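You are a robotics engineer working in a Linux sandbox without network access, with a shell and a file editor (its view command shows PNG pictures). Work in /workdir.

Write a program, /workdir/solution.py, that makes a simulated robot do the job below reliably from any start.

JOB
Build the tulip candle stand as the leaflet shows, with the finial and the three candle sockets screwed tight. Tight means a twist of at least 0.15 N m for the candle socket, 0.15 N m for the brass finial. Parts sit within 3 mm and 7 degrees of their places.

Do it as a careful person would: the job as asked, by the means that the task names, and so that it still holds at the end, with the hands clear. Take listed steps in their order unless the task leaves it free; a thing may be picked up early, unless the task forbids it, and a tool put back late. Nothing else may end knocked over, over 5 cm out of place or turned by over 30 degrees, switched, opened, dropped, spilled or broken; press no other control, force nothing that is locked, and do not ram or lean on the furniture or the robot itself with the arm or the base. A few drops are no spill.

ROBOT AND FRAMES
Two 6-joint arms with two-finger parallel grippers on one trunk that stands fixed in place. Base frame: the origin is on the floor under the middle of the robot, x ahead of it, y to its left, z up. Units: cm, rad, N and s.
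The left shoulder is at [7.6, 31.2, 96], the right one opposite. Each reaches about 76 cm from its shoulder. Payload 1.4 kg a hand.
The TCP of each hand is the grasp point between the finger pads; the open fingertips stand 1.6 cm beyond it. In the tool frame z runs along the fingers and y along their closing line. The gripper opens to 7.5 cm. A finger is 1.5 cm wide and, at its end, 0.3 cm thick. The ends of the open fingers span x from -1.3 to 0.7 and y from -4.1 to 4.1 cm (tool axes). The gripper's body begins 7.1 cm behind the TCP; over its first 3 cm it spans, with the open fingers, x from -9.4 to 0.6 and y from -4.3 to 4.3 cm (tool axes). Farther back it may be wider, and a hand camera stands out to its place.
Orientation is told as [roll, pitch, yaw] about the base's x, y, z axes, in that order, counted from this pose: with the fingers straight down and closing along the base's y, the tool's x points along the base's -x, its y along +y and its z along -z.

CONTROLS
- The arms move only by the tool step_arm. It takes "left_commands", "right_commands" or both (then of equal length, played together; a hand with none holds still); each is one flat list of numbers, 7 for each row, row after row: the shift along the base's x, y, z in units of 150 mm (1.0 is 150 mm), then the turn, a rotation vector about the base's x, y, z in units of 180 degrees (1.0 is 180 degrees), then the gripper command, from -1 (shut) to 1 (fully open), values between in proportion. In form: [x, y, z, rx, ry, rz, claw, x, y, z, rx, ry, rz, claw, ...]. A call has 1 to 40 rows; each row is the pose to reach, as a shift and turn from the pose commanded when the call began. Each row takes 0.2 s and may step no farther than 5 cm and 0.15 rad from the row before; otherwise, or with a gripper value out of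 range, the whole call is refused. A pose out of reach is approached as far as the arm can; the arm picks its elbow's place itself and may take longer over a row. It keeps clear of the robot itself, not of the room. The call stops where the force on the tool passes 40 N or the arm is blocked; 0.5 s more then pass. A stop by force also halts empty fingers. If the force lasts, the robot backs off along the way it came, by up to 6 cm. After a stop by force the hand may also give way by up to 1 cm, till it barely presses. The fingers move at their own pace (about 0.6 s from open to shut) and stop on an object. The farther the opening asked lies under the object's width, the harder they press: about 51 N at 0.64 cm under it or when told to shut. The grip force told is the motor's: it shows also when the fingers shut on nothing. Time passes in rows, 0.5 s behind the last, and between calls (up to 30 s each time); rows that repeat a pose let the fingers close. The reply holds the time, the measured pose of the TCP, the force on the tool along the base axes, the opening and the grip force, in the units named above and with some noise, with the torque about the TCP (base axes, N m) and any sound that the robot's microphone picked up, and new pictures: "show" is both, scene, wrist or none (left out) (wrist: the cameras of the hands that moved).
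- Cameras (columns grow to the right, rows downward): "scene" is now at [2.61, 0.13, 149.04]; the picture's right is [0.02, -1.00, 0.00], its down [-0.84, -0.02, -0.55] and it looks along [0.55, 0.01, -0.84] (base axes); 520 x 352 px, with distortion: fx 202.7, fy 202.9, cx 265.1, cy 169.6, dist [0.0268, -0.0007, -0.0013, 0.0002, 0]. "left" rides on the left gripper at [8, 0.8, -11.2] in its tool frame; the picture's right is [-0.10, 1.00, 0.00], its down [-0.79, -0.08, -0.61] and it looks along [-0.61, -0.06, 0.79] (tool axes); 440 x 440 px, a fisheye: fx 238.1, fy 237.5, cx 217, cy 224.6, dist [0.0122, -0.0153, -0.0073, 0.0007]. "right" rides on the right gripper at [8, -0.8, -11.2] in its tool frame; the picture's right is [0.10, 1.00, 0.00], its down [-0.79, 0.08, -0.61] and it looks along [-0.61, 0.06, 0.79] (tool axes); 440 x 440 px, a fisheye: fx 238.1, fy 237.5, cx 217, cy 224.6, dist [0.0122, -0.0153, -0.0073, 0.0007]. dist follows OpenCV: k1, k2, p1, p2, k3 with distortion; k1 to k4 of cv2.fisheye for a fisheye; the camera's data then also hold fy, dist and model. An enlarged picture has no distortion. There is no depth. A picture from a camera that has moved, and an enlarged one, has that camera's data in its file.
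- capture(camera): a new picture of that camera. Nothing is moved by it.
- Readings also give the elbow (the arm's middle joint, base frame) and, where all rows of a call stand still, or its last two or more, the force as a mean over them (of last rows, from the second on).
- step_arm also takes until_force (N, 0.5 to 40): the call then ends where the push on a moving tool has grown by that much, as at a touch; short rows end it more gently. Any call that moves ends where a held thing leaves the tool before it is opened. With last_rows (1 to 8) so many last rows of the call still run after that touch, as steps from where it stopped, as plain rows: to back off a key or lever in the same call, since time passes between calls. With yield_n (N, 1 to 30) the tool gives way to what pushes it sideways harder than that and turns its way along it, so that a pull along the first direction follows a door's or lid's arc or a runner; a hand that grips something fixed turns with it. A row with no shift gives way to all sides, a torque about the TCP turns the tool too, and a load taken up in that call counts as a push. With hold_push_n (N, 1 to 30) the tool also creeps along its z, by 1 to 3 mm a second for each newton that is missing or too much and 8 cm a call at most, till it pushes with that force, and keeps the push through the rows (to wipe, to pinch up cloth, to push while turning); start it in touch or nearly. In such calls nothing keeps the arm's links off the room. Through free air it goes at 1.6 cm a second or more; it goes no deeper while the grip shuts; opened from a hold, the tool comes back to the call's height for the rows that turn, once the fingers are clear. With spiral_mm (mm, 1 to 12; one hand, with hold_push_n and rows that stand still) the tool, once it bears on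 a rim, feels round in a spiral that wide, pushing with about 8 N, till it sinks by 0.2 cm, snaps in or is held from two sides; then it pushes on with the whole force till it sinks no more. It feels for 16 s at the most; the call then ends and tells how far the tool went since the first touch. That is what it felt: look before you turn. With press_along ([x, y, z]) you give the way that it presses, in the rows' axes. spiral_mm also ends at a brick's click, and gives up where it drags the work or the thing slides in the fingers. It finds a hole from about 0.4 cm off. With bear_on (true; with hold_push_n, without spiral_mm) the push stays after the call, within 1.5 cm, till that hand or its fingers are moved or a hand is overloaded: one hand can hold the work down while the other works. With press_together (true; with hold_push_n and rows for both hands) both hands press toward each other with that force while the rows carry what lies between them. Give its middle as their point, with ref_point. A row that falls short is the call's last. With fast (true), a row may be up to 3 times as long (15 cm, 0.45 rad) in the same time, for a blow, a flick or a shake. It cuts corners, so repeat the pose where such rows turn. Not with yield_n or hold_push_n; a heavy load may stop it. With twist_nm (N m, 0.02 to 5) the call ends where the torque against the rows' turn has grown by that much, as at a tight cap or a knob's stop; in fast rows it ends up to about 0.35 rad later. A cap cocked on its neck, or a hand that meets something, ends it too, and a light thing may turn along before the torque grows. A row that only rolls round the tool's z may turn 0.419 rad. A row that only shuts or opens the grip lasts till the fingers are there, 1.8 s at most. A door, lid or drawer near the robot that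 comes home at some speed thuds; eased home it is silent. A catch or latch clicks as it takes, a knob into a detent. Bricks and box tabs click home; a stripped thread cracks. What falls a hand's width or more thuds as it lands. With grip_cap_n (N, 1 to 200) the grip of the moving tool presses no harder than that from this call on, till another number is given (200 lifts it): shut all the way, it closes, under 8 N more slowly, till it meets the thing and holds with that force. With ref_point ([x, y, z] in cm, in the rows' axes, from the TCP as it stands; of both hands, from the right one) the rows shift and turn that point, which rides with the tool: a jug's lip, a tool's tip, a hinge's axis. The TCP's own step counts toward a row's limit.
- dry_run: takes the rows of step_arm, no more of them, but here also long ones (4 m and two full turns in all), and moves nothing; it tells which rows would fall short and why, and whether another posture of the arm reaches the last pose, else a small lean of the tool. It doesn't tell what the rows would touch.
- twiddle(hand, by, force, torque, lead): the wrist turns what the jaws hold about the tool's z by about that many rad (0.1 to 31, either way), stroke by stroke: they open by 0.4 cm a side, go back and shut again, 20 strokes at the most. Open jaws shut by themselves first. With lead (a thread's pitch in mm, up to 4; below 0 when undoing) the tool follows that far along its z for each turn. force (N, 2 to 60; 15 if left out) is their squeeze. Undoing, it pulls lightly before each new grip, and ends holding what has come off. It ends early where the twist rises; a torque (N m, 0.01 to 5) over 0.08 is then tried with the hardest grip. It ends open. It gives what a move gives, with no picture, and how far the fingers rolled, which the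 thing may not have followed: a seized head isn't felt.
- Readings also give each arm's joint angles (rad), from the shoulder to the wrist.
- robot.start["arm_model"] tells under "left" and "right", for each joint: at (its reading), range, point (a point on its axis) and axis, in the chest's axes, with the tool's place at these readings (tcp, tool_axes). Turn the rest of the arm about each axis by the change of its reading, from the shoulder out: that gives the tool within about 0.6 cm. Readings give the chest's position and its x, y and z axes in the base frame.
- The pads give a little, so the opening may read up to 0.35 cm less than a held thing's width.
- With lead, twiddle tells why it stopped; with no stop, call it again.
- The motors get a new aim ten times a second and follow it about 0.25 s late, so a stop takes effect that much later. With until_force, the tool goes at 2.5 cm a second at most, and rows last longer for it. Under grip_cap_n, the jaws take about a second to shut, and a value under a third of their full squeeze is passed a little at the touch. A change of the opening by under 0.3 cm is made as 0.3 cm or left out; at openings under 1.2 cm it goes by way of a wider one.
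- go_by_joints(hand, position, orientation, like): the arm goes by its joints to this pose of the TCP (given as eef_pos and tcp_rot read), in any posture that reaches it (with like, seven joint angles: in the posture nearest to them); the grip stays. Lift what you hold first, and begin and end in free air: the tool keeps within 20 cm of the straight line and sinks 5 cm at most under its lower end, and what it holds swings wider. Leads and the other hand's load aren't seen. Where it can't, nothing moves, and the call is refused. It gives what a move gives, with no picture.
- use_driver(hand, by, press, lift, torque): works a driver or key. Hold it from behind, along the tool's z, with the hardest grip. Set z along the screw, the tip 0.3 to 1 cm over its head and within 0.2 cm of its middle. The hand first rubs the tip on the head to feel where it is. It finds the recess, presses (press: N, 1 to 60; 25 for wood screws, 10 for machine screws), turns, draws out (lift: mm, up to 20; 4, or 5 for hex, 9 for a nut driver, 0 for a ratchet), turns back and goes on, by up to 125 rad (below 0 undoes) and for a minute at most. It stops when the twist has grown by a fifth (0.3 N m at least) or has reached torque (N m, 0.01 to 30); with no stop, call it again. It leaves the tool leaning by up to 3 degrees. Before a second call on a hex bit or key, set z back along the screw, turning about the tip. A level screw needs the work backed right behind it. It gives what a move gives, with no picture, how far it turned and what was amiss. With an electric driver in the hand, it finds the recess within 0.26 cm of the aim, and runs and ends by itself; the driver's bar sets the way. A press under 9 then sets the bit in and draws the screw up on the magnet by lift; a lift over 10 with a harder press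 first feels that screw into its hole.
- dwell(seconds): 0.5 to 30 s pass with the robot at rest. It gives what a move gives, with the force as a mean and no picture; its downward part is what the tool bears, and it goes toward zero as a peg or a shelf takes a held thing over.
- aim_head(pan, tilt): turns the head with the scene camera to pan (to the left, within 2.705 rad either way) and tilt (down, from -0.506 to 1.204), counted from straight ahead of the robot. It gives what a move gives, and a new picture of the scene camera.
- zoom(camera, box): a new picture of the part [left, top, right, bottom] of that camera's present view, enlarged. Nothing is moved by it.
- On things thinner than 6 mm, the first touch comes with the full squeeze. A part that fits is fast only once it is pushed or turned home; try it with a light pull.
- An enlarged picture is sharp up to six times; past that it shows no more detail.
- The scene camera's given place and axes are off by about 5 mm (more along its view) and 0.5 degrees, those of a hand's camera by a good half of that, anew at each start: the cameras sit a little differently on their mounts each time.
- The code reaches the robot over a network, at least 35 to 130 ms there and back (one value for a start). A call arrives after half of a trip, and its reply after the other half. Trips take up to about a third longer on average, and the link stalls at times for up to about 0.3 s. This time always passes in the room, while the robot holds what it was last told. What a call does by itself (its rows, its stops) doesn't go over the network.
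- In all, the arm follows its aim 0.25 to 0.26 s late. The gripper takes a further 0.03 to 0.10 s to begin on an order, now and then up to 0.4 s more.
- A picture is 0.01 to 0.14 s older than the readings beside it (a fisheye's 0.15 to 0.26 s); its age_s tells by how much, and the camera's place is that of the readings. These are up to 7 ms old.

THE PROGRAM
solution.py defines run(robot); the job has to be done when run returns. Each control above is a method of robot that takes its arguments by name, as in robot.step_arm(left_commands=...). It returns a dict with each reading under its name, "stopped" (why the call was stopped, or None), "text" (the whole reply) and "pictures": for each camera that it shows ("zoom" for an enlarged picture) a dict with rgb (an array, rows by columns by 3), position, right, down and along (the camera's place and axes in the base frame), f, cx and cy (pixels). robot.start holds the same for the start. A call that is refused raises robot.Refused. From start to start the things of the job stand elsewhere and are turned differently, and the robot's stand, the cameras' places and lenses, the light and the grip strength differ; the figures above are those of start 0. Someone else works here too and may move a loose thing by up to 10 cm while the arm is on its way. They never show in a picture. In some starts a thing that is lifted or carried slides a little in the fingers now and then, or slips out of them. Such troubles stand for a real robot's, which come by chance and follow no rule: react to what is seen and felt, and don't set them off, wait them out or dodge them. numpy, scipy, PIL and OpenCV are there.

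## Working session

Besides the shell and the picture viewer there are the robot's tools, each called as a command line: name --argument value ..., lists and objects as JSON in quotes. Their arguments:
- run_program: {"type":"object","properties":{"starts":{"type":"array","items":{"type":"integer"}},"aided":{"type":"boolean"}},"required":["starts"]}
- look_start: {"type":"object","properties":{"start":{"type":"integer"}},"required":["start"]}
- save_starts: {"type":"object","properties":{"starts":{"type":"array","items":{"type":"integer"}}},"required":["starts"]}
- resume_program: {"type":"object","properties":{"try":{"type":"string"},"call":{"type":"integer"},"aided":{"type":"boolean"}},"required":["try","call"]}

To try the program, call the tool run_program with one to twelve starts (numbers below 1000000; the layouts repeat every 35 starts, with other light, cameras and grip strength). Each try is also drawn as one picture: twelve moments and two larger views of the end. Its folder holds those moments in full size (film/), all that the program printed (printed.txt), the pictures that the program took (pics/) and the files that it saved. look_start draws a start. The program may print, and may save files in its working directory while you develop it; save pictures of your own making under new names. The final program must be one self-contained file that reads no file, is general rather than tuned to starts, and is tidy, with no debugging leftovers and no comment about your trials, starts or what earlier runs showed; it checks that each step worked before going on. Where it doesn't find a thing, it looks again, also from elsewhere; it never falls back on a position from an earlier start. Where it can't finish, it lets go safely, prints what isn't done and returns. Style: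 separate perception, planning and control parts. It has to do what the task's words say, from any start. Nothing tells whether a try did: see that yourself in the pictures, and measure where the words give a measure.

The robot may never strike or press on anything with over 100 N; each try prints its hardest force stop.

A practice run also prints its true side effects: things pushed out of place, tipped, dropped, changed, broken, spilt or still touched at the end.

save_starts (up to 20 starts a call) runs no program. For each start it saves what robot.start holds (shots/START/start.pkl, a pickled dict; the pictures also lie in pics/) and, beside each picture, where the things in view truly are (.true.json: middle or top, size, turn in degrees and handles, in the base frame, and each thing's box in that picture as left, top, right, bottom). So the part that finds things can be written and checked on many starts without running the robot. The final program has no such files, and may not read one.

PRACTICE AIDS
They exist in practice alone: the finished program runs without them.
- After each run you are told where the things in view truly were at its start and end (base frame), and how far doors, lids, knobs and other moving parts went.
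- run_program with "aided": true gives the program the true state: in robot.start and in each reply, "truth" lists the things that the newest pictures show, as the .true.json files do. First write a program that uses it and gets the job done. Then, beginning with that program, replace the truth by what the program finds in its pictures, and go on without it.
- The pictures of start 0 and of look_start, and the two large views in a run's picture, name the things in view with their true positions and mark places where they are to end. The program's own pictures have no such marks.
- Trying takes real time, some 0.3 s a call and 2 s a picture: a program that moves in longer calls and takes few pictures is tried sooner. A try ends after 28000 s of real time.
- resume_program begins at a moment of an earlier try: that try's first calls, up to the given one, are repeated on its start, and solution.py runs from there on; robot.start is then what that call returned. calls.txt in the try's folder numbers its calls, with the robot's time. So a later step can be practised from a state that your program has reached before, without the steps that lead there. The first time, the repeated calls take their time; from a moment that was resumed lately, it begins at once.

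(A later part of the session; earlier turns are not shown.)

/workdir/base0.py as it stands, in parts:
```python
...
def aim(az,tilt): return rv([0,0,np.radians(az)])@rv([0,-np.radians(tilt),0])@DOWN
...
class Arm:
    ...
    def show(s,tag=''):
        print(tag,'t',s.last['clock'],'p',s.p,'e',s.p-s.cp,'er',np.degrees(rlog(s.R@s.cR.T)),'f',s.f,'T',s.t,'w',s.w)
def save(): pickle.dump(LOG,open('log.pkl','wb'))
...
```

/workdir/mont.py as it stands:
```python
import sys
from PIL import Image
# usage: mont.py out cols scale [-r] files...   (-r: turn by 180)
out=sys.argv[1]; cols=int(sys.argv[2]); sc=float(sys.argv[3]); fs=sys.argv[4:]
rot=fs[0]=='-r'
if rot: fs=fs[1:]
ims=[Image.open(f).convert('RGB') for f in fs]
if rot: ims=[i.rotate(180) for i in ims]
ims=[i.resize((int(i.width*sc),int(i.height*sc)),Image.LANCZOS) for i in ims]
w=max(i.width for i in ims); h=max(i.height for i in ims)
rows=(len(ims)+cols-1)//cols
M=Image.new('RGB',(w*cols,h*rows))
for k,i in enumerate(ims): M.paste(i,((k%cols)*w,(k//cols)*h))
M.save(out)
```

View /workdir/v/a.png

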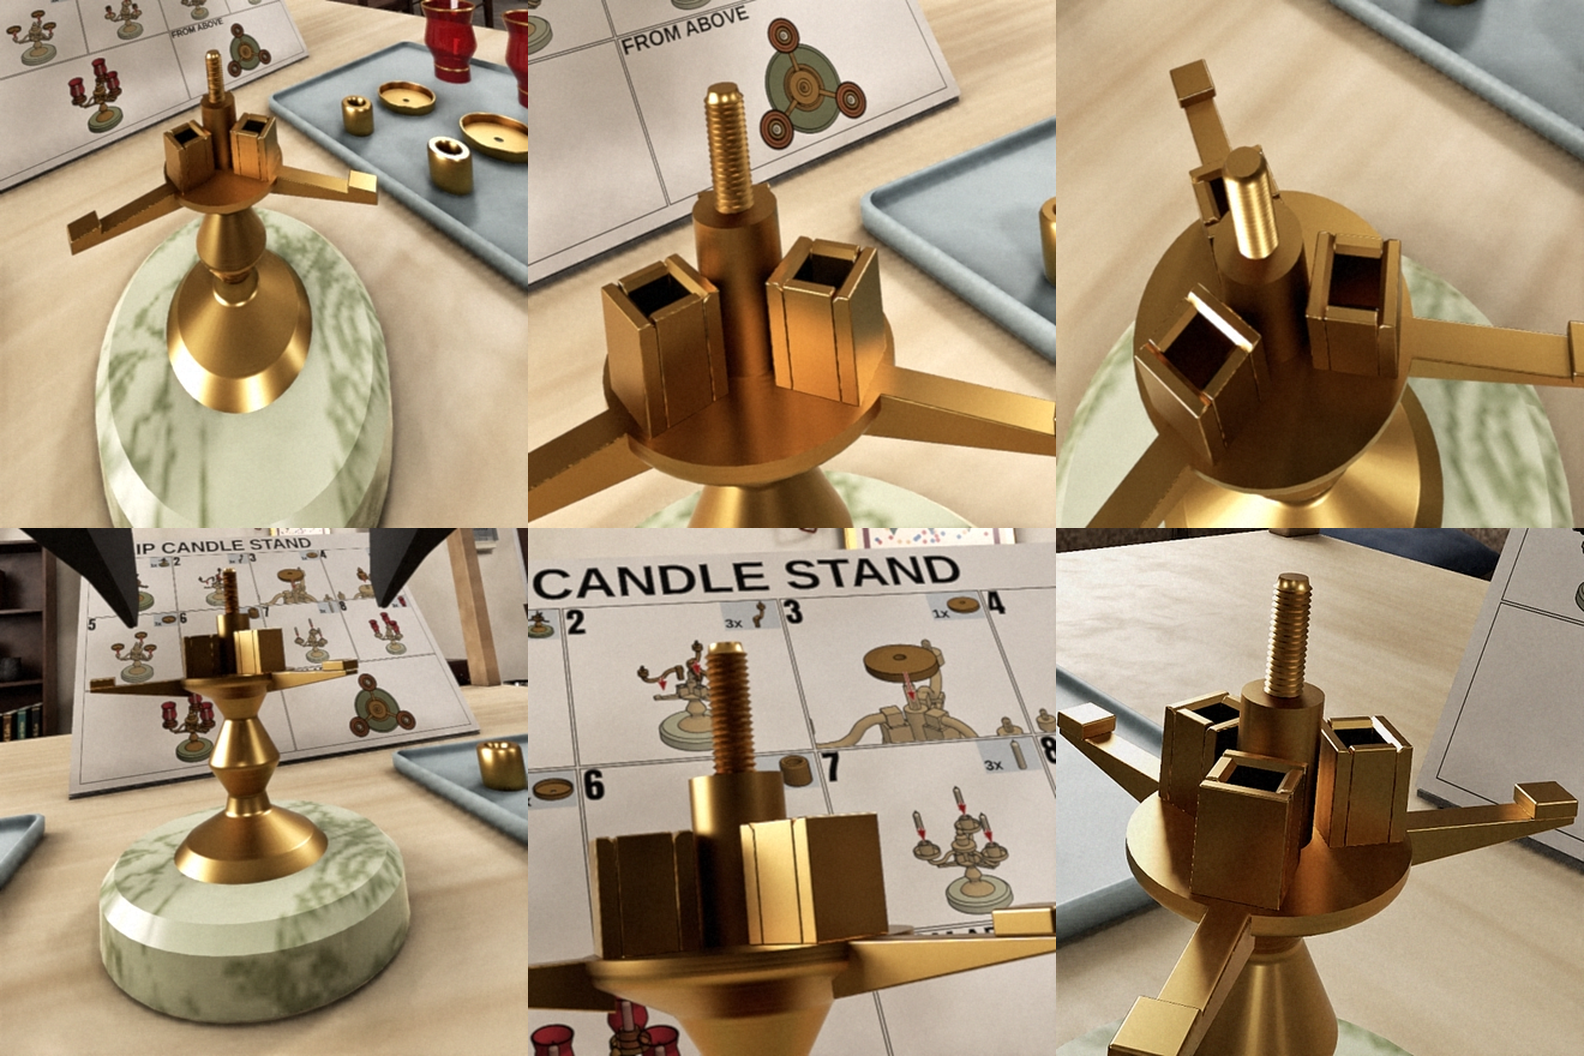

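View /workdir/v/b.png

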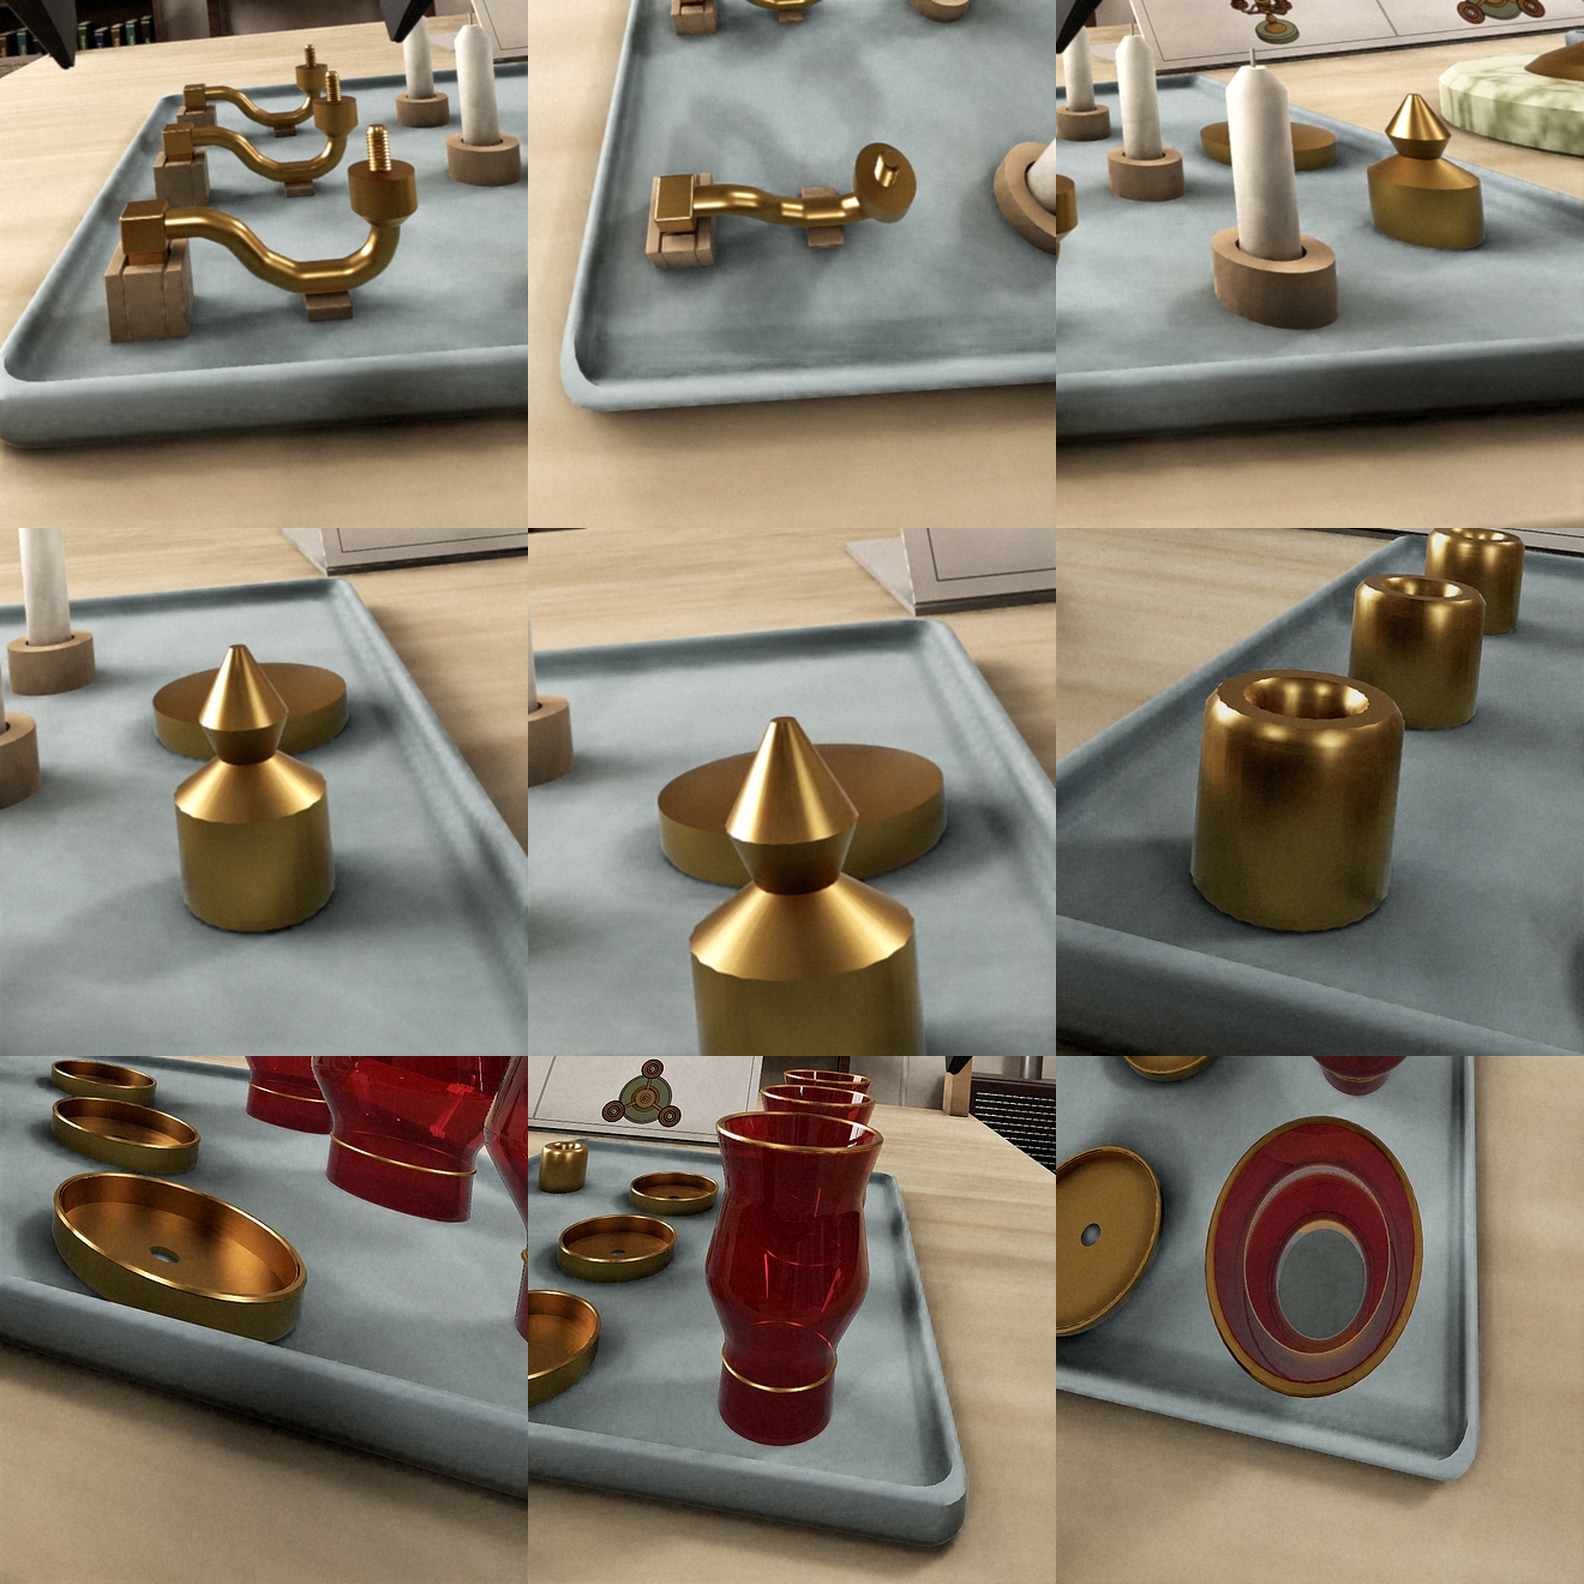

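```bash
cd /workdir
mkdir -p src; cat > src/10_geom.py <<'EOF'
import math

import cv2
import numpy as np
from scipy.spatial import ConvexHull
from scipy.spatial.transform import Rotation

# =====================================================================================
# Geometry (centimetres and radians; a pose is a 4 x 4 matrix)
# =====================================================================================

X, Y, Z = np.eye(3)
DEG = math.pi / 180


def unit(v):
    v = np.asarray(v, float)
    return v / np.maximum(np.linalg.norm(v, axis=-1, keepdims=True), 1e-12)


def rot(vector):
    return Rotation.from_rotvec(vector).as_matrix()


def rotvec(matrix):
    return Rotation.from_matrix(matrix).as_rotvec()


def pose(position=(0, 0, 0), axes=None):
    out = np.eye(4)
    out[:3, 3] = position
    if axes is not None:
        out[:3, :3] = axes
    return out


def upright(position, yaw=0.0):
    return pose(position, rot(Z * yaw))


def inv(a):
    return pose(-a[:3, :3].T @ a[:3, 3], a[:3, :3].T)


def apply(a, points):
    return np.asarray(points, float) @ a[:3, :3].T + a[:3, 3]


def shifted(a, shift):
    return pose(a[:3, 3] + shift, a[:3, :3])


def nudged(a, twist):
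    """The pose shifted by twist[:3] and turned about its own origin by twist[3:]."""
    return pose(a[:3, 3] + twist[:3], rot(twist[3:]) @ a[:3, :3])


def difference(a, b):
    """The twist that nudges b into a."""
    return np.r_[a[:3, 3] - b[:3, 3], rotvec(a[:3, :3] @ b[:3, :3].T)]


def turn_between(a, b):
    """The shortest rotation that takes direction a to direction b."""
    axis = np.cross(a, b)
    return rot(unit(axis) * math.atan2(np.linalg.norm(axis), np.dot(a, b)))


def heading(azimuth):
    return np.array([math.cos(azimuth), math.sin(azimuth), 0.0])


def azimuth_of(v):
    return math.atan2(v[1], v[0])


def wrap(angle, period=2 * math.pi):
    return (angle + period / 2) % period - period / 2


def lean_of(a):
    return math.acos(min(1.0, max(-1.0, a[2, 2])))

EOF
cat > src/20_shape.py <<'EOF'

# =====================================================================================
# Perception: shapes, with the edges that they show and the sight lines that they block
# =====================================================================================

class Shape:
    """A rigid body made of turned surfaces and convex blocks."""

    def __init__(self, spacing=0.2):
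        self.spacing = spacing
        self.cones = []
        self.blocks = []
        self.creases = []
        self.flanks = []
        self.packed = None

    def lathe(self, profile, at=None, smooth=(), silent=(), colour=0):
        """A surface turned about z from (radius, height) points, with the material on their left.

        Corners listed in smooth show an edge only as an outline; faces listed in silent show none.
        """
        at = np.eye(4) if at is None else at
        profile = np.asarray(profile, float)
        step = unit(np.diff(profile, axis=0))
        normals = np.c_[step[:, 1], -step[:, 0]]
        for i, ((r0, z0), (r1, z1)) in enumerate(zip(profile[:-1], profile[1:])):
            self.cones.append(np.r_[at[:3, 3], at[:3, 2], r0, z0, r1, z1])
            if abs(z1 - z0) > 0.1 and normals[i, 0] > 0 and i not in silent:
                count = max(1, round(math.hypot(r1 - r0, z1 - z0) / self.spacing))
                for t in (np.arange(count) + 0.5) / count:
                    self.flanks.append(np.r_[at[:3, 3], at[:3, 2], r0 + t * (r1 - r0), z0 + t * (z1 - z0),
                                             normals[i], colour])
        for i in range(1, len(profile) - 1):
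            radius, height = profile[i]
            if radius < 0.05 or (i in silent and i - 1 in silent):
                continue
            count = max(12, round(2 * math.pi * radius / self.spacing))
            angle = np.arange(count) * 2 * math.pi / count
            out = np.outer(np.cos(angle), at[:3, 0]) + np.outer(np.sin(angle), at[:3, 1])
            up = at[:3, 2]
            self.creases.append(np.c_[at[:3, 3] + radius * out + height * up, np.cross(up, out),
                                      normals[i - 1, 0] * out + normals[i - 1, 1] * up,
                                      normals[i, 0] * out + normals[i, 1] * up,
                                      np.full(count, i not in smooth), np.full(count, colour)])
        return self

    def tube(self, path, radius):
        """A bent rod through the given points."""
        path = np.asarray(path, float)
        for a, b in zip(path[:-1], path[1:]):
            self.lathe([(radius, 0), (radius, np.linalg.norm(b - a))], pose(a, turn_between(Z, unit(b - a))))
        return self

    def block(self, corners, at=None, edges=True, colour=0):
        """A convex block from its corners."""
        corners = np.asarray(corners, float) if at is None else apply(at, corners)
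        planes = ConvexHull(corners).equations
        _, first = np.unique(np.round(planes, 4) + 0.0, axis=0, return_index=True)
        planes = planes[np.sort(first)]
        self.blocks.append(planes)
        if edges:
            on = np.abs(corners @ planes[:, :3].T + planes[:, 3]) < 1e-3
            for i in range(len(corners)):
                for j in range(i):
                    faces = np.flatnonzero(on[i] & on[j])
                    if len(faces) == 2:
                        self.edge(corners[i], corners[j], *planes[faces, :3], colour=colour)
        return self

    def box(self, x, y, z, at=None, edges=True, colour=0):
        return self.block([(a, b, c) for a in x for b in y for c in z], at, edges, colour)

    def edge(self, a, b, normal_a, normal_b, colour=0):
        """A straight edge between two faces."""
        count = max(1, round(np.linalg.norm(b - a) / self.spacing))
        t = (np.arange(count) + 0.5) / count
        self.creases.append(np.c_[a + np.outer(t, b - a),
                                  np.tile(np.r_[unit(b - a), normal_a, normal_b, 1, colour], (count, 1))])
        return self

    def pack(self):
        if self.packed is None:
            most = max([len(b) for b in self.blocks], default=1)
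            blocks = np.array([np.vstack([b] + [b[:1]] * (most - len(b))) for b in self.blocks]).reshape(-1, most, 4)
            creases = np.vstack(self.creases) if self.creases else np.zeros((0, 14))
            self.packed = np.array(self.cones).reshape(-1, 10), blocks, creases, np.array(self.flanks).reshape(-1, 11)
        return self.packed

    def edges(self, eye):
        """Edge points as seen from eye: place, tangent, outward normal, is outline, can show, colour."""
        _, _, creases, flanks = self.pack()
        view = unit(eye - creases[:, :3])
        facing_a, facing_b = (np.sum(view * creases[:, k:k + 3], axis=1) for k in (6, 9))
        outline = facing_a * facing_b < 0
        shows = outline | ((creases[:, 12] > 0) & (facing_a > 0) & (facing_b > 0))
        parts = [(creases[:, :3], creases[:, 3:6], unit(creases[:, 6:9] + creases[:, 9:12]), outline, shows,
                  creases[:, 13])]
        origin, axis = flanks[:, :3], flanks[:, 3:6]
        radius, height, n_out, n_up = (flanks[:, k, None] for k in range(6, 10))
        eye_up = np.sum((eye - origin) * axis, axis=1, keepdims=True)
        across = eye - origin - eye_up * axis
        distance = np.maximum(np.linalg.norm(across, axis=1, keepdims=True), 1e-9)
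        cosine = (radius - n_up / n_out * (eye_up - height)) / distance
        exists = np.abs(cosine[:, 0]) < 0.98
        cosine = np.clip(cosine, -1, 1)
        for side in (1, -1):
            out = (cosine * across + side * np.sqrt(1 - cosine ** 2) * np.cross(axis, across)) / distance
            parts.append((origin + radius * out + height * axis, n_out * axis - n_up * out,
                          n_out * out + n_up * axis, exists, exists, flanks[:, 10]))
        return [np.concatenate(column) for column in zip(*parts)]

    def hides(self, eye, points):
        """Which of the points this shape hides from eye."""
        cones, blocks, _, _ = self.pack()
        rays = points - eye
        hidden = np.zeros(len(points), bool)
        with np.errstate(divide='ignore', invalid='ignore'):
            if len(cones):
                offset, axis = eye - cones[:, :3], cones[:, 3:6]
                r0, z0, r1, z1 = cones[:, 6:].T
                eye_up, ray_up = np.sum(offset * axis, axis=1), rays @ axis.T
                aa = np.sum(rays * rays, axis=1)[:, None] - ray_up ** 2
                ab = rays @ offset.T - ray_up * eye_up
                bb = np.sum(offset * offset, axis=1) - eye_up ** 2
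                flat = np.abs(z1 - z0) < 1e-3
                t = (z0 - eye_up) / ray_up
                square = aa * t * t + 2 * ab * t + bb
                hit = flat & (t > 0) & (t < 1) & ((square - r0 ** 2) * (square - r1 ** 2) < 0)
                slope = (r1 - r0) / np.where(flat, 1, z1 - z0)
                base = r0 + slope * (eye_up - z0)
                a, b, c = aa - (slope * ray_up) ** 2, ab - base * slope * ray_up, bb - base ** 2
                root = np.sqrt(b * b - a * c)
                for t in ((root - b) / a, (-root - b) / a):
                    height = eye_up + t * ray_up
                    hit |= ~flat & (t > 0) & (t < 1) & ((height - z0) * (height - z1) < 0)
                hidden |= hit.any(axis=1)
            if len(blocks):
                rate = np.einsum('bfk,nk->nbf', blocks[:, :, :3], rays)
                t = -(blocks[:, :, :3] @ eye + blocks[:, :, 3]) / rate
                enters = np.where(rate < 0, t, 0).max(axis=2)
                leaves = np.where(rate >= 0, t, 1).min(axis=2)
                hidden |= (enters < np.minimum(leaves, 1)).any(axis=1)
        return hidden

EOF
cat > view.py <<'EOF'
import sys,pickle,numpy as np,cv2
from PIL import Image
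def rectify(p,centre_uv,f=1200,size=700):
    """re-aim a pinhole picture so that it looks at pixel centre_uv, with world up"""
    R=np.array([p['right'],p['down'],p['along']]).T
    d=R@np.array([(centre_uv[0]-p['cx'])/p['f'],(centre_uv[1]-p['cy'])/p['f'],1]); d/=np.linalg.norm(d)
    r=np.cross(d,[0,0,1]); r/=np.linalg.norm(r); dn=np.cross(d,r); R2=np.array([r,dn,d]).T
    K=np.array([[p['f'],0,p['cx']],[0,p['f'],p['cy']],[0,0,1]]); K2=np.array([[f,0,size/2],[0,f,size/2],[0,0,1]])
    return cv2.warpPerspective(p['rgb'],K2@R2.T@R@np.linalg.inv(K),(size,size),flags=cv2.INTER_CUBIC)
EOF
python3 - <<'EOF'
import pickle,numpy as np
P=pickle.load(open('/workdir/runs/004_start0/pics.pkl','rb'))
for k in ('sc','sc_0','fc','fc_0','br','fi','so','gl'):
    print(k,{a:b for a,b in P[k].items() if a!='rgb'})
EOF
```

```text
sc {'position': array([2.6100e+00, 1.4000e-01, 1.4904e+02]), 'right': array([ 0.019 , -0.9998,  0.    ]), 'down': array([-0.8368, -0.0159, -0.5473]), 'along': array([ 0.5472,  0.0104, -0.8369]), 'f': 202.7, 'cx': 265.1, 'cy': 169.6, 'fy': 202.9, 'dist': array([ 0.0268, -0.0007, -0.0013,  0.0002,  0.    ]), 'model': 'radial', 'age_s': 0.033}
sc_0 {'position': array([2.6100e+00, 1.3000e-01, 1.4904e+02]), 'right': array([ 0.019 , -0.9998,  0.    ]), 'down': array([-0.8368, -0.0159, -0.5473]), 'along': array([ 0.5472,  0.0104, -0.8369]), 'f': 1304.9, 'cx': 270.2, 'cy': 196.3, 'age_s': 0.028, 'box': [236, 139, 291, 194]}
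fc {'position': array([24.17,  6.25, 85.53]), 'right': array([0.2052, 0.9762, 0.0707]), 'down': array([-0.1854, -0.0321,  0.9822]), 'along': array([ 0.961 , -0.2147,  0.1743]), 'f': 238.1, 'cx': 217.0, 'cy': 224.6, 'fy': 237.5, 'dist': array([ 0.0122, -0.0153, -0.0073,  0.0007]), 'model': 'fisheye', 'age_s': 0.195}
fc_0 {'position': array([24.18,  6.26, 85.53]), 'right': array([0.205 , 0.9762, 0.0709]), 'down': array([-0.1852, -0.0325,  0.9822]), 'along': array([ 0.9611, -0.2145,  0.1741]), 'f': 386.9, 'cx': 227.7, 'cy': 418.8, 'age_s': 0.187, 'box': [116, 40, 312, 236]}
br {'position': array([19.88, 36.76, 83.74]), 'right': array([0.0358, 0.9969, 0.0694]), 'down': array([-0.0027, -0.0693,  0.9976]), 'along': array([ 9.994e-01, -3.590e-02,  2.000e-04]), 'f': 238.1, 'cx': 217.0, 'cy': 224.6, 'fy': 237.5, 'dist': array([ 0.0122, -0.0153, -0.0073,  0.0007]), 'model': 'fisheye', 'age_s': 0.167}
fi {'position': array([22.86, 20.76, 82.78]), 'right': array([0.0413, 0.997 , 0.0666]), 'down': array([-0.0034, -0.0665,  0.9978]), 'along': array([ 9.991e-01, -4.150e-02,  7.000e-04]), 'f': 238.1, 'cx': 217.0, 'cy': 224.6, 'fy': 237.5, 'dist': array([ 0.0122, -0.0153, -0.0073,  0.0007]), 'model': 'fisheye', 'age_s': 0.174}
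so {'position': array([ 23.24, -19.18,  82.16]), 'right': array([-0.2357,  0.9688, -0.0766]), 'down': array([0.0156, 0.0826, 0.9964]), 'along': array([ 0.9717,  0.2336, -0.0346]), 'f': 238.1, 'cx': 217.0, 'cy': 224.6, 'fy': 237.5, 'dist': array([ 0.0122, -0.0153, -0.0073,  0.0007]), 'model': 'fisheye', 'age_s': 0.17}
gl {'position': array([ 17.86, -33.5 ,  87.48]), 'right': array([-0.0502,  0.9953, -0.0828]), 'down': array([-0.0488,  0.0804,  0.9956]), 'along': array([0.9975, 0.0541, 0.0446]), 'f': 238.1, 'cx': 217.0, 'cy': 224.6, 'fy': 237.5, 'dist': array([ 0.0122, -0.0153, -0.0073,  0.0007]), 'model': 'fisheye', 'age_s': 0.16}
```

```bash
cd /workdir; cat > src/30_fit.py <<'EOF'

# =====================================================================================
# Perception: pictures, and the fit of shapes to the edges in them
# =====================================================================================

class Frame:
    """A pose under estimation; with a shape it is a body."""

    def __init__(self, at, shape=None):
        self.at = np.array(at, float)
        self.shape = shape


class Belief:
    """What is known beforehand of a frame's pose, by itself or as seen from another frame."""

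    def __init__(self, frame, spread, base=None, mean=None, weight=None):
        self.frame, self.base = frame, base
        self.mean = self.relative() if mean is None else mean
        self.weight = np.diag(1 / np.asarray(spread, float)) if weight is None else weight

    def relative(self):
        return self.frame.at.copy() if self.base is None else inv(self.base.at) @ self.frame.at

    def linearise(self):
        """The weighted error, and its slope by the twist of each frame."""
        error = self.weight @ difference(self.relative(), self.mean)
        if self.base is None:
            return error, {self.frame: self.weight}
        to_base = np.kron(np.eye(2), self.base.at[:3, :3].T)
        lever = np.eye(6)
        lever[:3, 3:] = np.cross(np.eye(3), self.frame.at[:3, 3] - self.base.at[:3, 3]).T
        return error, {self.frame: self.weight @ to_base, self.base: -self.weight @ to_base @ lever}


def spread(shift, lean, height=None, yaw=None):
    """Standard deviations of a pose, from centimetres and degrees."""
    return np.array([shift, shift, shift if height is None else height,
                     lean * DEG, lean * DEG, (lean if yaw is None else yaw) * DEG])


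def camera_pose(data):
    axes = np.array([data['right'], data['down'], data['along']], float).T
    left, _, right = np.linalg.svd(axes)
    return pose(data['position'], left @ right)


class Picture:
    """One picture with its lens; camera is the frame that it was taken from."""

    BINS = 8

    def __init__(self, data, camera=None):
        self.rgb = np.ascontiguousarray(data['rgb'])
        self.size = np.array(self.rgb.shape[1::-1])
        self.focal = np.array([data['f'], data.get('fy', data['f'])], float)
        self.centre = np.array([data['cx'], data['cy']], float)
        self.model, self.dist = data.get('model'), data.get('dist')
        self.camera = camera or Frame(camera_pose(data))
        self.tone = cv2.GaussianBlur(np.sqrt(self.rgb.astype(np.float32) + 12), (0, 0), 0.9)
        self.slope = [cv2.Sobel(self.tone, cv2.CV_32F, *order, ksize=3) / 8 for order in ((1, 0), (0, 1))]
        self.grain = max(0.02, float(np.percentile(np.sqrt(sum(g ** 2 for g in self.slope).sum(axis=2)), 30)))
        self.maps = {}

    def lens(self, points):
        """Pixels of points given in the camera's axes."""
        if self.model == 'fisheye':
            off = np.maximum(np.hypot(points[:, 0], points[:, 1]), 1e-9)
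            angle = np.arctan2(off, points[:, 2])
            square = np.minimum(angle, 1.2) ** 2
            gain = angle * (1 + sum(k * square ** (i + 1) for i, k in enumerate(self.dist))) / off
            return points[:, :2] * gain[:, None] * self.focal + self.centre
        flat = points[:, :2] / np.maximum(points[:, 2:], 1e-3)
        if self.model is not None:
            k1, k2, p1, p2, k3 = self.dist
            x, y = flat.T
            square = np.minimum(x * x + y * y, 4)
            flat = flat * (1 + square * (k1 + square * (k2 + square * k3)))[:, None] + np.c_[
                2 * p1 * x * y + p2 * (square + 2 * x * x), p1 * (square + 2 * y * y) + 2 * p2 * x * y]
        return flat * self.focal + self.centre

    def project(self, points):
        return self.lens(apply(inv(self.camera.at), np.atleast_2d(points)))

    def slopes(self, points):
        """Pixels of the points, and how they move with the points (n x 2 x 3)."""
        pixels = self.project(points)
        return pixels, np.stack([(self.project(points + 1e-3 * e) - pixels) * 1e3 for e in np.eye(3)], axis=2)

    def rays(self, pixels):
        """Directions of sight of pixels."""
        pixels = np.atleast_2d(pixels)
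        flat = (pixels - self.centre) / self.focal

        def direction():
            if self.model != 'fisheye':
                return np.c_[flat, np.ones(len(flat))]
            angle = np.maximum(np.linalg.norm(flat, axis=1, keepdims=True), 1e-9)
            return np.c_[flat * np.sin(angle) / angle, np.cos(angle)]

        for _ in range(6):
            flat = flat + 0.9 * (pixels - self.lens(direction())) / self.focal
        return unit(direction() @ self.camera.at[:3, :3].T)

    def on_level(self, pixels, height):
        """Where the sight lines of pixels meet a level plane."""
        eye, rays = self.camera.at[:3, 3], self.rays(pixels)
        return eye + rays * ((height - eye[2]) / np.minimum(rays[:, 2:], -1e-3))

    def inside(self, pixels, margin=3):
        within = np.all((pixels > margin) & (pixels < self.size - 1 - margin), axis=1)
        if self.model == 'fisheye':
            within &= np.linalg.norm((pixels - self.centre) / self.focal, axis=1) < 1.0
        return within

    @staticmethod
    def sample(image, pixels):
        shape = pixels.shape[:-1]
        flat = pixels.reshape(shape[0], -1, 2).astype(np.float32)
        values = cv2.remap(image, flat, None, cv2.INTER_LINEAR, borderMode=cv2.BORDER_REPLICATE)
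        return values.reshape(shape + image.shape[2:])

    def salience(self, strength):
        return strength ** 2 / (strength ** 2 + (2.5 * self.grain + 0.08) ** 2)

    def edges_across(self, pixels, normals, reach, keep=5):
        """For each pixel the edges that cross its normal within reach: their offsets and their worth."""
        steps = np.arange(-math.ceil(reach) - 1, math.ceil(reach) + 2)
        tangents = normals[:, ::-1] * (-1, 1)
        grid = (pixels[:, None, None] + steps[None, :, None, None] * normals[:, None, None]
                + np.array([-1.5, 0, 1.5])[None, None, :, None] * tangents[:, None, None])
        gx, gy = (self.sample(g, grid).mean(axis=2) for g in self.slope)
        across = np.linalg.norm(gx * normals[:, None, :1] + gy * normals[:, None, 1:], axis=2)
        along = np.linalg.norm(gx * tangents[:, None, :1] + gy * tangents[:, None, 1:], axis=2)
        before, here, after = across[:, :-2], across[:, 1:-1], across[:, 2:]
        square_on = (here ** 2 / (here ** 2 + along[:, 1:-1] ** 2 + 1e-9)) ** 5
        worth = self.salience(here) * square_on * (0.6 + 0.4 * here / (across.max(axis=1, keepdims=True) + 1e-9))
        worth = worth * ((here > before) & (here >= after))
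        offsets = steps[1:-1] + np.clip(0.5 * (after - before) / np.maximum(2 * here - before - after, 1e-6), -1, 1)
        best = np.argsort(-worth, axis=1)[:, :keep]
        return np.take_along_axis(offsets, best, 1), np.take_along_axis(worth, best, 1)

    def edge_maps(self, slack):
        """For each direction, how much more edge lies within slack pixels than is usual thereabouts."""
        if slack not in self.maps:
            gx, gy = self.slope
            xx, yy, xy = (gx * gx).sum(axis=2), (gy * gy).sum(axis=2), (gx * gy).sum(axis=2)
            size, angle = np.sqrt(xx + yy), 0.5 * np.arctan2(2 * xy, xx - yy)
            ridge = self.salience(size) * (size >= 0.8 * cv2.dilate(size, np.ones((3, 3), np.uint8)))
            maps = []
            for k in range(self.BINS):
                one = (ridge * np.cos(angle - k * math.pi / self.BINS) ** 12).astype(np.float32)
                one = cv2.dilate(one, cv2.getStructuringElement(cv2.MORPH_ELLIPSE, (2 * slack - 1,) * 2))
                one = cv2.GaussianBlur(one, (0, 0), 0.4 + 0.4 * slack)
                maps.append(one - 0.6 * cv2.blur(one, (10 * slack + 11,) * 2))
            self.maps[slack] = np.array(maps)
        return self.maps[slack]


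class Sighting:
    """The edge points of one body that one picture should show."""

    def __init__(self, picture, body, blockers, most=500):
        self.picture, self.body = picture, body
        eye = picture.camera.at[:3, 3]
        points, tangents, outward, outline, shows, colour = body.shape.edges(apply(inv(body.at), eye))
        index = np.flatnonzero(shows & picture.inside(picture.project(apply(body.at, points))))
        if len(index) > 2 * most:
            index = index[np.linspace(0, len(index) - 1, 2 * most).astype(int)]
        self.framed = len(index)
        for other in {body, *blockers}:
            lifted = apply(inv(other.at) @ body.at, points[index] + 0.03 * outward[index])
            index = index[~other.shape.hides(apply(inv(other.at), eye), lifted)]
        pixels, slope = picture.slopes(apply(body.at, points[index]))
        along = np.einsum('nij,nj->ni', slope, tangents[index] @ body.at[:3, :3].T)
        normals = unit(along)[:, ::-1] * (-1, 1)
        outward = np.einsum('nij,nj->ni', slope, outward[index] @ body.at[:3, :3].T)
        self.normals = normals * np.where(np.sum(normals * outward, axis=1, keepdims=True) < 0, -1, 1)
        self.index, self.points, self.pixels = index, points[index], pixels
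        self.outline, self.colour = outline[index], colour[index]
        length = np.linalg.norm(along, axis=1) * body.shape.spacing
        self.weights = np.where(self.outline, 1.0, 0.6) * np.minimum(length / 3, 1)
        self.offsets = self.worth = None

    def __len__(self):
        return len(self.index)

    def search(self, reach):
        self.offsets, self.worth = self.picture.edges_across(self.pixels, self.normals, reach)

    def misses(self, pixels, tolerance):
        """How far the likeliest edge lies from each point, and how much it counts."""
        gaps = self.offsets - np.sum((pixels - self.pixels) * self.normals, axis=1, keepdims=True)
        likely = self.worth / (1 + (gaps / tolerance) ** 2) ** 2
        best = np.argmax(likely, axis=1)[:, None]
        return np.take_along_axis(gaps, best, 1)[:, 0], np.take_along_axis(likely, best, 1)[:, 0]

    def support(self, tolerance=2.0):
        """The share of the expected edges that the picture does show."""
        if len(self) < 6:
            return 0.0
        self.search(2 * tolerance)
        return float(np.sum(self.misses(self.pixels, tolerance)[1] * self.weights) / np.sum(self.weights))

    def motion(self):
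        """Present pixels of the points, and their slopes by the twists of the body and of the camera."""
        points = apply(self.body.at, self.points)
        pixels, slope = self.picture.slopes(points)
        slopes = {}
        for frame, sign in ((self.body, 1), (self.picture.camera, -1)):
            slopes[frame] = sign * np.concatenate([slope, np.cross((points - frame.at[:3, 3])[:, None], slope)], 2)
        return pixels, slopes


class Fit:
    """Moves the frames that the beliefs speak of until the bodies' edges lie on those in the pictures."""

    def __init__(self, views, beliefs, blockers=()):
        self.views, self.beliefs, self.blockers = views, beliefs, blockers
        self.free = list(dict.fromkeys(b.frame for b in beliefs))
        self.information = None

    def sightings(self):
        found = [Sighting(picture, body, self.blockers) for picture, body in self.views]
        return [s for s in found if len(s) >= 6]

    def solve(self, terms):
        """One Gauss-Newton step on (error, slopes) terms together with the beliefs."""
        count = 6 * len(self.free)
        self.information, pull = np.zeros((count, count)), np.zeros(count)
        for error, slopes in terms + [b.linearise() for b in self.beliefs]:
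            rows = np.hstack([slopes.get(f, np.zeros((len(error), 6))) for f in self.free])
            self.information += rows.T @ rows
            pull -= rows.T @ error
        step = np.linalg.solve(self.information, pull)
        for frame, twist in zip(self.free, step.reshape(-1, 6)):
            frame.at = nudged(frame.at, twist)

    def refine(self, tolerances=(6, 3, 1.5, 1.0)):
        for tolerance in tolerances:
            sightings = self.sightings()
            for s in sightings:
                s.search(2 * tolerance + 1)
            for _ in range(4):
                terms = []
                for s in sightings:
                    pixels, slopes = s.motion()
                    gaps, likely = s.misses(pixels, tolerance)
                    share = min(1.0, 60 / np.sum(s.weights))
                    weight = np.sqrt(likely * s.weights * share) / (0.6 * tolerance)
                    terms.append((-gaps * weight, {f: np.einsum('ni,nij->nj', s.normals, m) * weight[:, None]
                                                   for f, m in slopes.items()}))
                self.solve(terms)
        return self

    def slide(self, picture, bodies, reach, slack=2, turns=(0.0,), scales=(1.0,)):
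        """Finds where in the picture, within reach pixels, the bodies' edges fit best, and moves them there."""
        sightings = [s for s in (Sighting(picture, body, self.blockers, 250) for body in bodies) if len(s) >= 6]
        if not sightings:
            return self
        pixels = np.vstack([s.pixels for s in sightings])
        normals = np.vstack([s.normals for s in sightings])
        weights = np.concatenate([s.weights for s in sightings])
        middle, best = pixels.mean(axis=0), (-np.inf, None)
        stride = max(1, slack)
        span = int(reach) // stride * stride
        margin = span + 40
        maps = np.pad(picture.edge_maps(slack), ((0, 0), (margin, margin), (margin, margin)))
        steps = np.arange(-span, span + 1, stride)
        nearness = 1 - 0.15 * np.add.outer(steps ** 2, steps ** 2) / max(span, 1) ** 2
        for turn in turns:
            bins = np.round((np.arctan2(normals[:, 1], normals[:, 0]) + turn) / math.pi * picture.BINS).astype(int)
            for scale in scales:
                matrix = scale * rot(Z * turn)[:2, :2]
                moved = np.clip(np.round((pixels - middle) @ matrix.T + middle), -39, picture.size + 38)
                total = 0
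                for (x, y), k, weight in zip(moved.astype(int) + margin, bins % picture.BINS, weights):
                    total = total + weight * maps[k, y - span:y + span + 1:stride, x - span:x + span + 1:stride]
                total = total * nearness
                row, column = np.unravel_index(np.argmax(total), total.shape)
                if total[row, column] > best[0]:
                    best = total[row, column], (matrix, np.array([steps[column], steps[row]]))
        matrix, shift = best[1]
        for _ in range(3):
            terms = []
            for s in sightings:
                now, slopes = s.motion()
                weight = math.sqrt(3 / len(pixels)) / slack
                error = now - ((s.pixels - middle) @ matrix.T + middle + shift)
                terms.append((error.ravel() * weight, {f: m.reshape(-1, 6) * weight for f, m in slopes.items()}))
            self.solve(terms)
        return self

    def support(self, picture, body, tolerance=2.0):
        return Sighting(picture, body, self.blockers).support(tolerance)

    def covariance(self, frame):
        k = 6 * self.free.index(frame)
        return np.linalg.inv(self.information)[k:k + 6, k:k + 6]

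EOF
cat > models.py <<'EOF'
# parametric models for measuring (dev)
exec(open('/workdir/src/10_geom.py').read()); exec(open('/workdir/src/20_shape.py').read()); exec(open('/workdir/src/30_fit.py').read())
import json,os,pickle
from PIL import Image
np.set_printoptions(precision=3,suppress=True,linewidth=170)
P0=dict(
 foot=dict(R=6.2,h1=2.0,R2=5.6,h2=2.6,b1=3.3,b2=2.75,z2=3.3,n1=0.85,z3=4.7,n2=0.72,z4=5.7,k=1.45,z5=6.6,n3=0.7,z6=8.6,c=1.7,z7=9.8,pr=2.5,z8=10.1,z9=10.4,post=0.8,z10=13.6,sr=0.3,top=15.8,
   pc=1.65,po=0.8,pi=0.62,pz=12.6,a1=7.6,aw=0.45,az0=9.75,az1=10.25,azt=10.4,d0=6.6,dz=10.7,dw=0.45),
 branch=dict(hw=0.55,hz0=2.3,hz1=3.3,pw=0.5,L=6.6,cr=0.9,cz0=2.6,cz1=3.7,cn=0.5,czn=2.3,sr=0.3,top=4.8,tr=0.4,x1=1.2,y1=2.8,x2=2.0,y2=2.5,x3=3.3,y3=1.2,x4=4.2,y4=0.8,x5=5.3,y5=0.8,x6=6.2,y6=1.4,x7=6.55,y7=2.2),
 finial=dict(R=1.4,h=2.1,n=0.5,z1=2.9,k=0.8,z2=3.5,t=0.12,top=4.9),
 disc=dict(R=2.6,h=1.1,r=0.4),
 pan=dict(R=2.85,h=1.0,Ri=2.65,f=0.25,r=0.4),
 socket=dict(R=1.45,h0=2.45,R2=1.25,h=2.7,r2=0.95,r=0.75,h1=2.5),
 candle=dict(R=0.7,h=5.3,r=0.35,h2=5.8),
 glass=dict(R0=2.1,z0=1.9,R1=2.1,z1=2.3,R2=2.85,z2=4.3,R3=2.75,z3=5.6,R4=2.45,z4=7.4,R5=2.8,top=8.95,Ri=2.6),
)
PAR={k:dict(v) for k,v in P0.items()}
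if os.path.exists('/workdir/par.json'):
    for k,v in json.load(open('/workdir/par.json')).items(): PAR[k].update(v)
class D:
    def __init__(s,d): s.__dict__.update(d)
def build(name,par=None,sp=0.2):
    p=D(par or PAR[name]); s=Shape(sp)
    if name=='foot':
        s.lathe([(0,0),(p.R,0),(p.R,p.h1),(p.R2,p.h2),(p.b1,p.h2),(p.b2,p.z2),(p.n1,p.z3),(p.n2,p.z4),(p.k,p.z5),(p.n3,p.z6),(p.c,p.z7),(p.pr,p.z8),(p.pr,p.z9),(p.post,p.z9),(p.post,p.z10),(p.sr,p.z10),(p.sr,p.top-0.08),(p.sr-0.08,p.top),(0,p.top)])
        for k in range(3):
            at=upright((0,0,0),k*2*np.pi/3)
            s.box((p.pc-p.po,p.pc+p.po),(-p.po,p.po),(p.z9+0.002,p.pz),at)
            s.block([(x,y,z) for y in(-p.aw,p.aw) for x,z in ((2.3,p.az0),(2.3,p.azt),(p.a1,p.az1),(p.a1,p.azt))],at)
            s.box((p.d0,p.a1),(-p.dw,p.dw),(p.azt+0.002,p.dz),at)
    if name=='branch':
        s.box((-p.hw,p.hw),(-p.hw,p.hw),(p.hz0,p.hz1)); s.box((-p.pw,p.pw),(-p.pw,p.pw),(0,p.hz0))
        s.tube([(p.hw,0,p.y1)]+[(getattr(p,f'x{i}'),0,getattr(p,f'y{i}')) for i in range(1,8)],p.tr)
        s.lathe([(0,p.czn),(p.cn,p.czn),(p.cr,p.cz0),(p.cr,p.cz1),(p.sr,p.cz1),(p.sr,p.top-0.08),(p.sr-0.08,p.top),(0,p.top)],pose((p.L,0,0)))
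    if name=='finial': s.lathe([(0,0),(p.R,0),(p.R,p.h),(p.n,p.z1),(p.k,p.z2),(p.t,p.top),(0,p.top)])
    if name=='disc': s.lathe([(p.r,0.01),(p.r,0),(p.R,0),(p.R,p.h),(p.r,p.h),(p.r,0.01)])
    if name=='pan': s.lathe([(p.r,0.01),(p.r,0),(p.R,0),(p.R,p.h),(p.Ri,p.h),(p.Ri,p.f),(p.r,p.f),(p.r,0.01)])
    if name=='socket': s.lathe([(0,0),(p.R,0),(p.R,p.h0),(p.R2,p.h),(p.r2,p.h),(p.r,p.h1),(p.r,1.2),(0,1.2)],smooth=(2,5))
    if name=='candle': s.lathe([(0,0),(p.R,0),(p.R,p.h),(p.r,p.h2),(0,p.h2)],smooth=(2,))
    if name=='glass': s.lathe([(0,0),(p.R0,0),(p.R0,p.z0),(p.R1,p.z1),(p.R2,p.z2),(p.R3,p.z3),(p.R4,p.z4),(p.R5,p.top),(p.Ri,p.top),(p.R4-0.2,p.z4)],smooth=(3,4,5,6))
    return s
def overlay(pic,bodies,blockers=(),scale=2,flip=None):
    im=cv2.resize(pic.rgb,None,fx=scale,fy=scale,interpolation=cv2.INTER_CUBIC)
    for b in bodies:
        s=Sighting(pic,b,blockers,2000)
        for u,o in zip(s.pixels,s.outline):
            cv2.circle(im,tuple(int(round(16*x)) for x in (u+0.5)*scale-0.5),18,(0,255,0) if o else (0,200,255),-1,cv2.LINE_AA,4)
    if flip is None: flip=pic.camera.at[2,1]>0
    return im[::-1,::-1] if flip else im
def sheet(ims,cols,out):
    w=max(i.shape[1] for i in ims); h=max(i.shape[0] for i in ims); rows=(len(ims)+cols-1)//cols
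    M=np.zeros((h*rows,w*cols,3),np.uint8)
    for k,i in enumerate(ims): M[k//cols*h:k//cols*h+i.shape[0],k%cols*w:k%cols*w+i.shape[1]]=i
    Image.fromarray(M).save(out)
EOF
cat > m1.py <<'EOF'
from models import *
P=pickle.load(open('runs/004_start0/pics.pkl','rb'))
foot=Frame(upright((47.5,2.73,74),-28*DEG),build('foot'))
ims=[]
cams={}
for n in ('sc','fa','fb','fc','fd'):
    cam=Frame(camera_pose(P[n])); c0=cam.at.copy()
    pics=[Picture(P[k],cam) for k in P if k.startswith(n+'_')] if n!='sc' else [Picture(P['sc_0'],cam)]
    f=Fit([(pics[0],foot)],[Belief(cam,spread(0.6,3))])
    f.slide(pics[0],[foot],70,4,turns=np.arange(-6,7,2)*DEG,scales=(0.95,1,1.05)).refine((10,6,4))
    print(n,difference(cam.at,c0)*[1,1,1,57,57,57],f.support(pics[0],foot))
    ims.append(overlay(pics[0],[foot],scale=1.2)); cams[n]=cam.at
    if n=='fc': ims.append(overlay(pics[1],[foot],scale=1.2))
sheet(ims,3,'v/a.png'); pickle.dump(cams,open('cams.pkl','wb'))
EOF
python3 m1.py
```

```text
sc [ 0.26  -0.028 -0.387  1.007  1.125 -0.571] 0.21940014135029356
fa [ 0.594 -0.166 -0.379  0.207 -0.075 -0.115] 0.2698145580982126
fb [-0.044 -0.661 -1.018  1.112 -1.076  0.081] 0.30773665828372604
fc [ 0.211  0.001 -0.029  1.147 -1.941  0.922] 0.36621457222737785
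fd [ 0.427  0.43  -0.212  0.081  0.145  0.737] 0.26834395434449443
```

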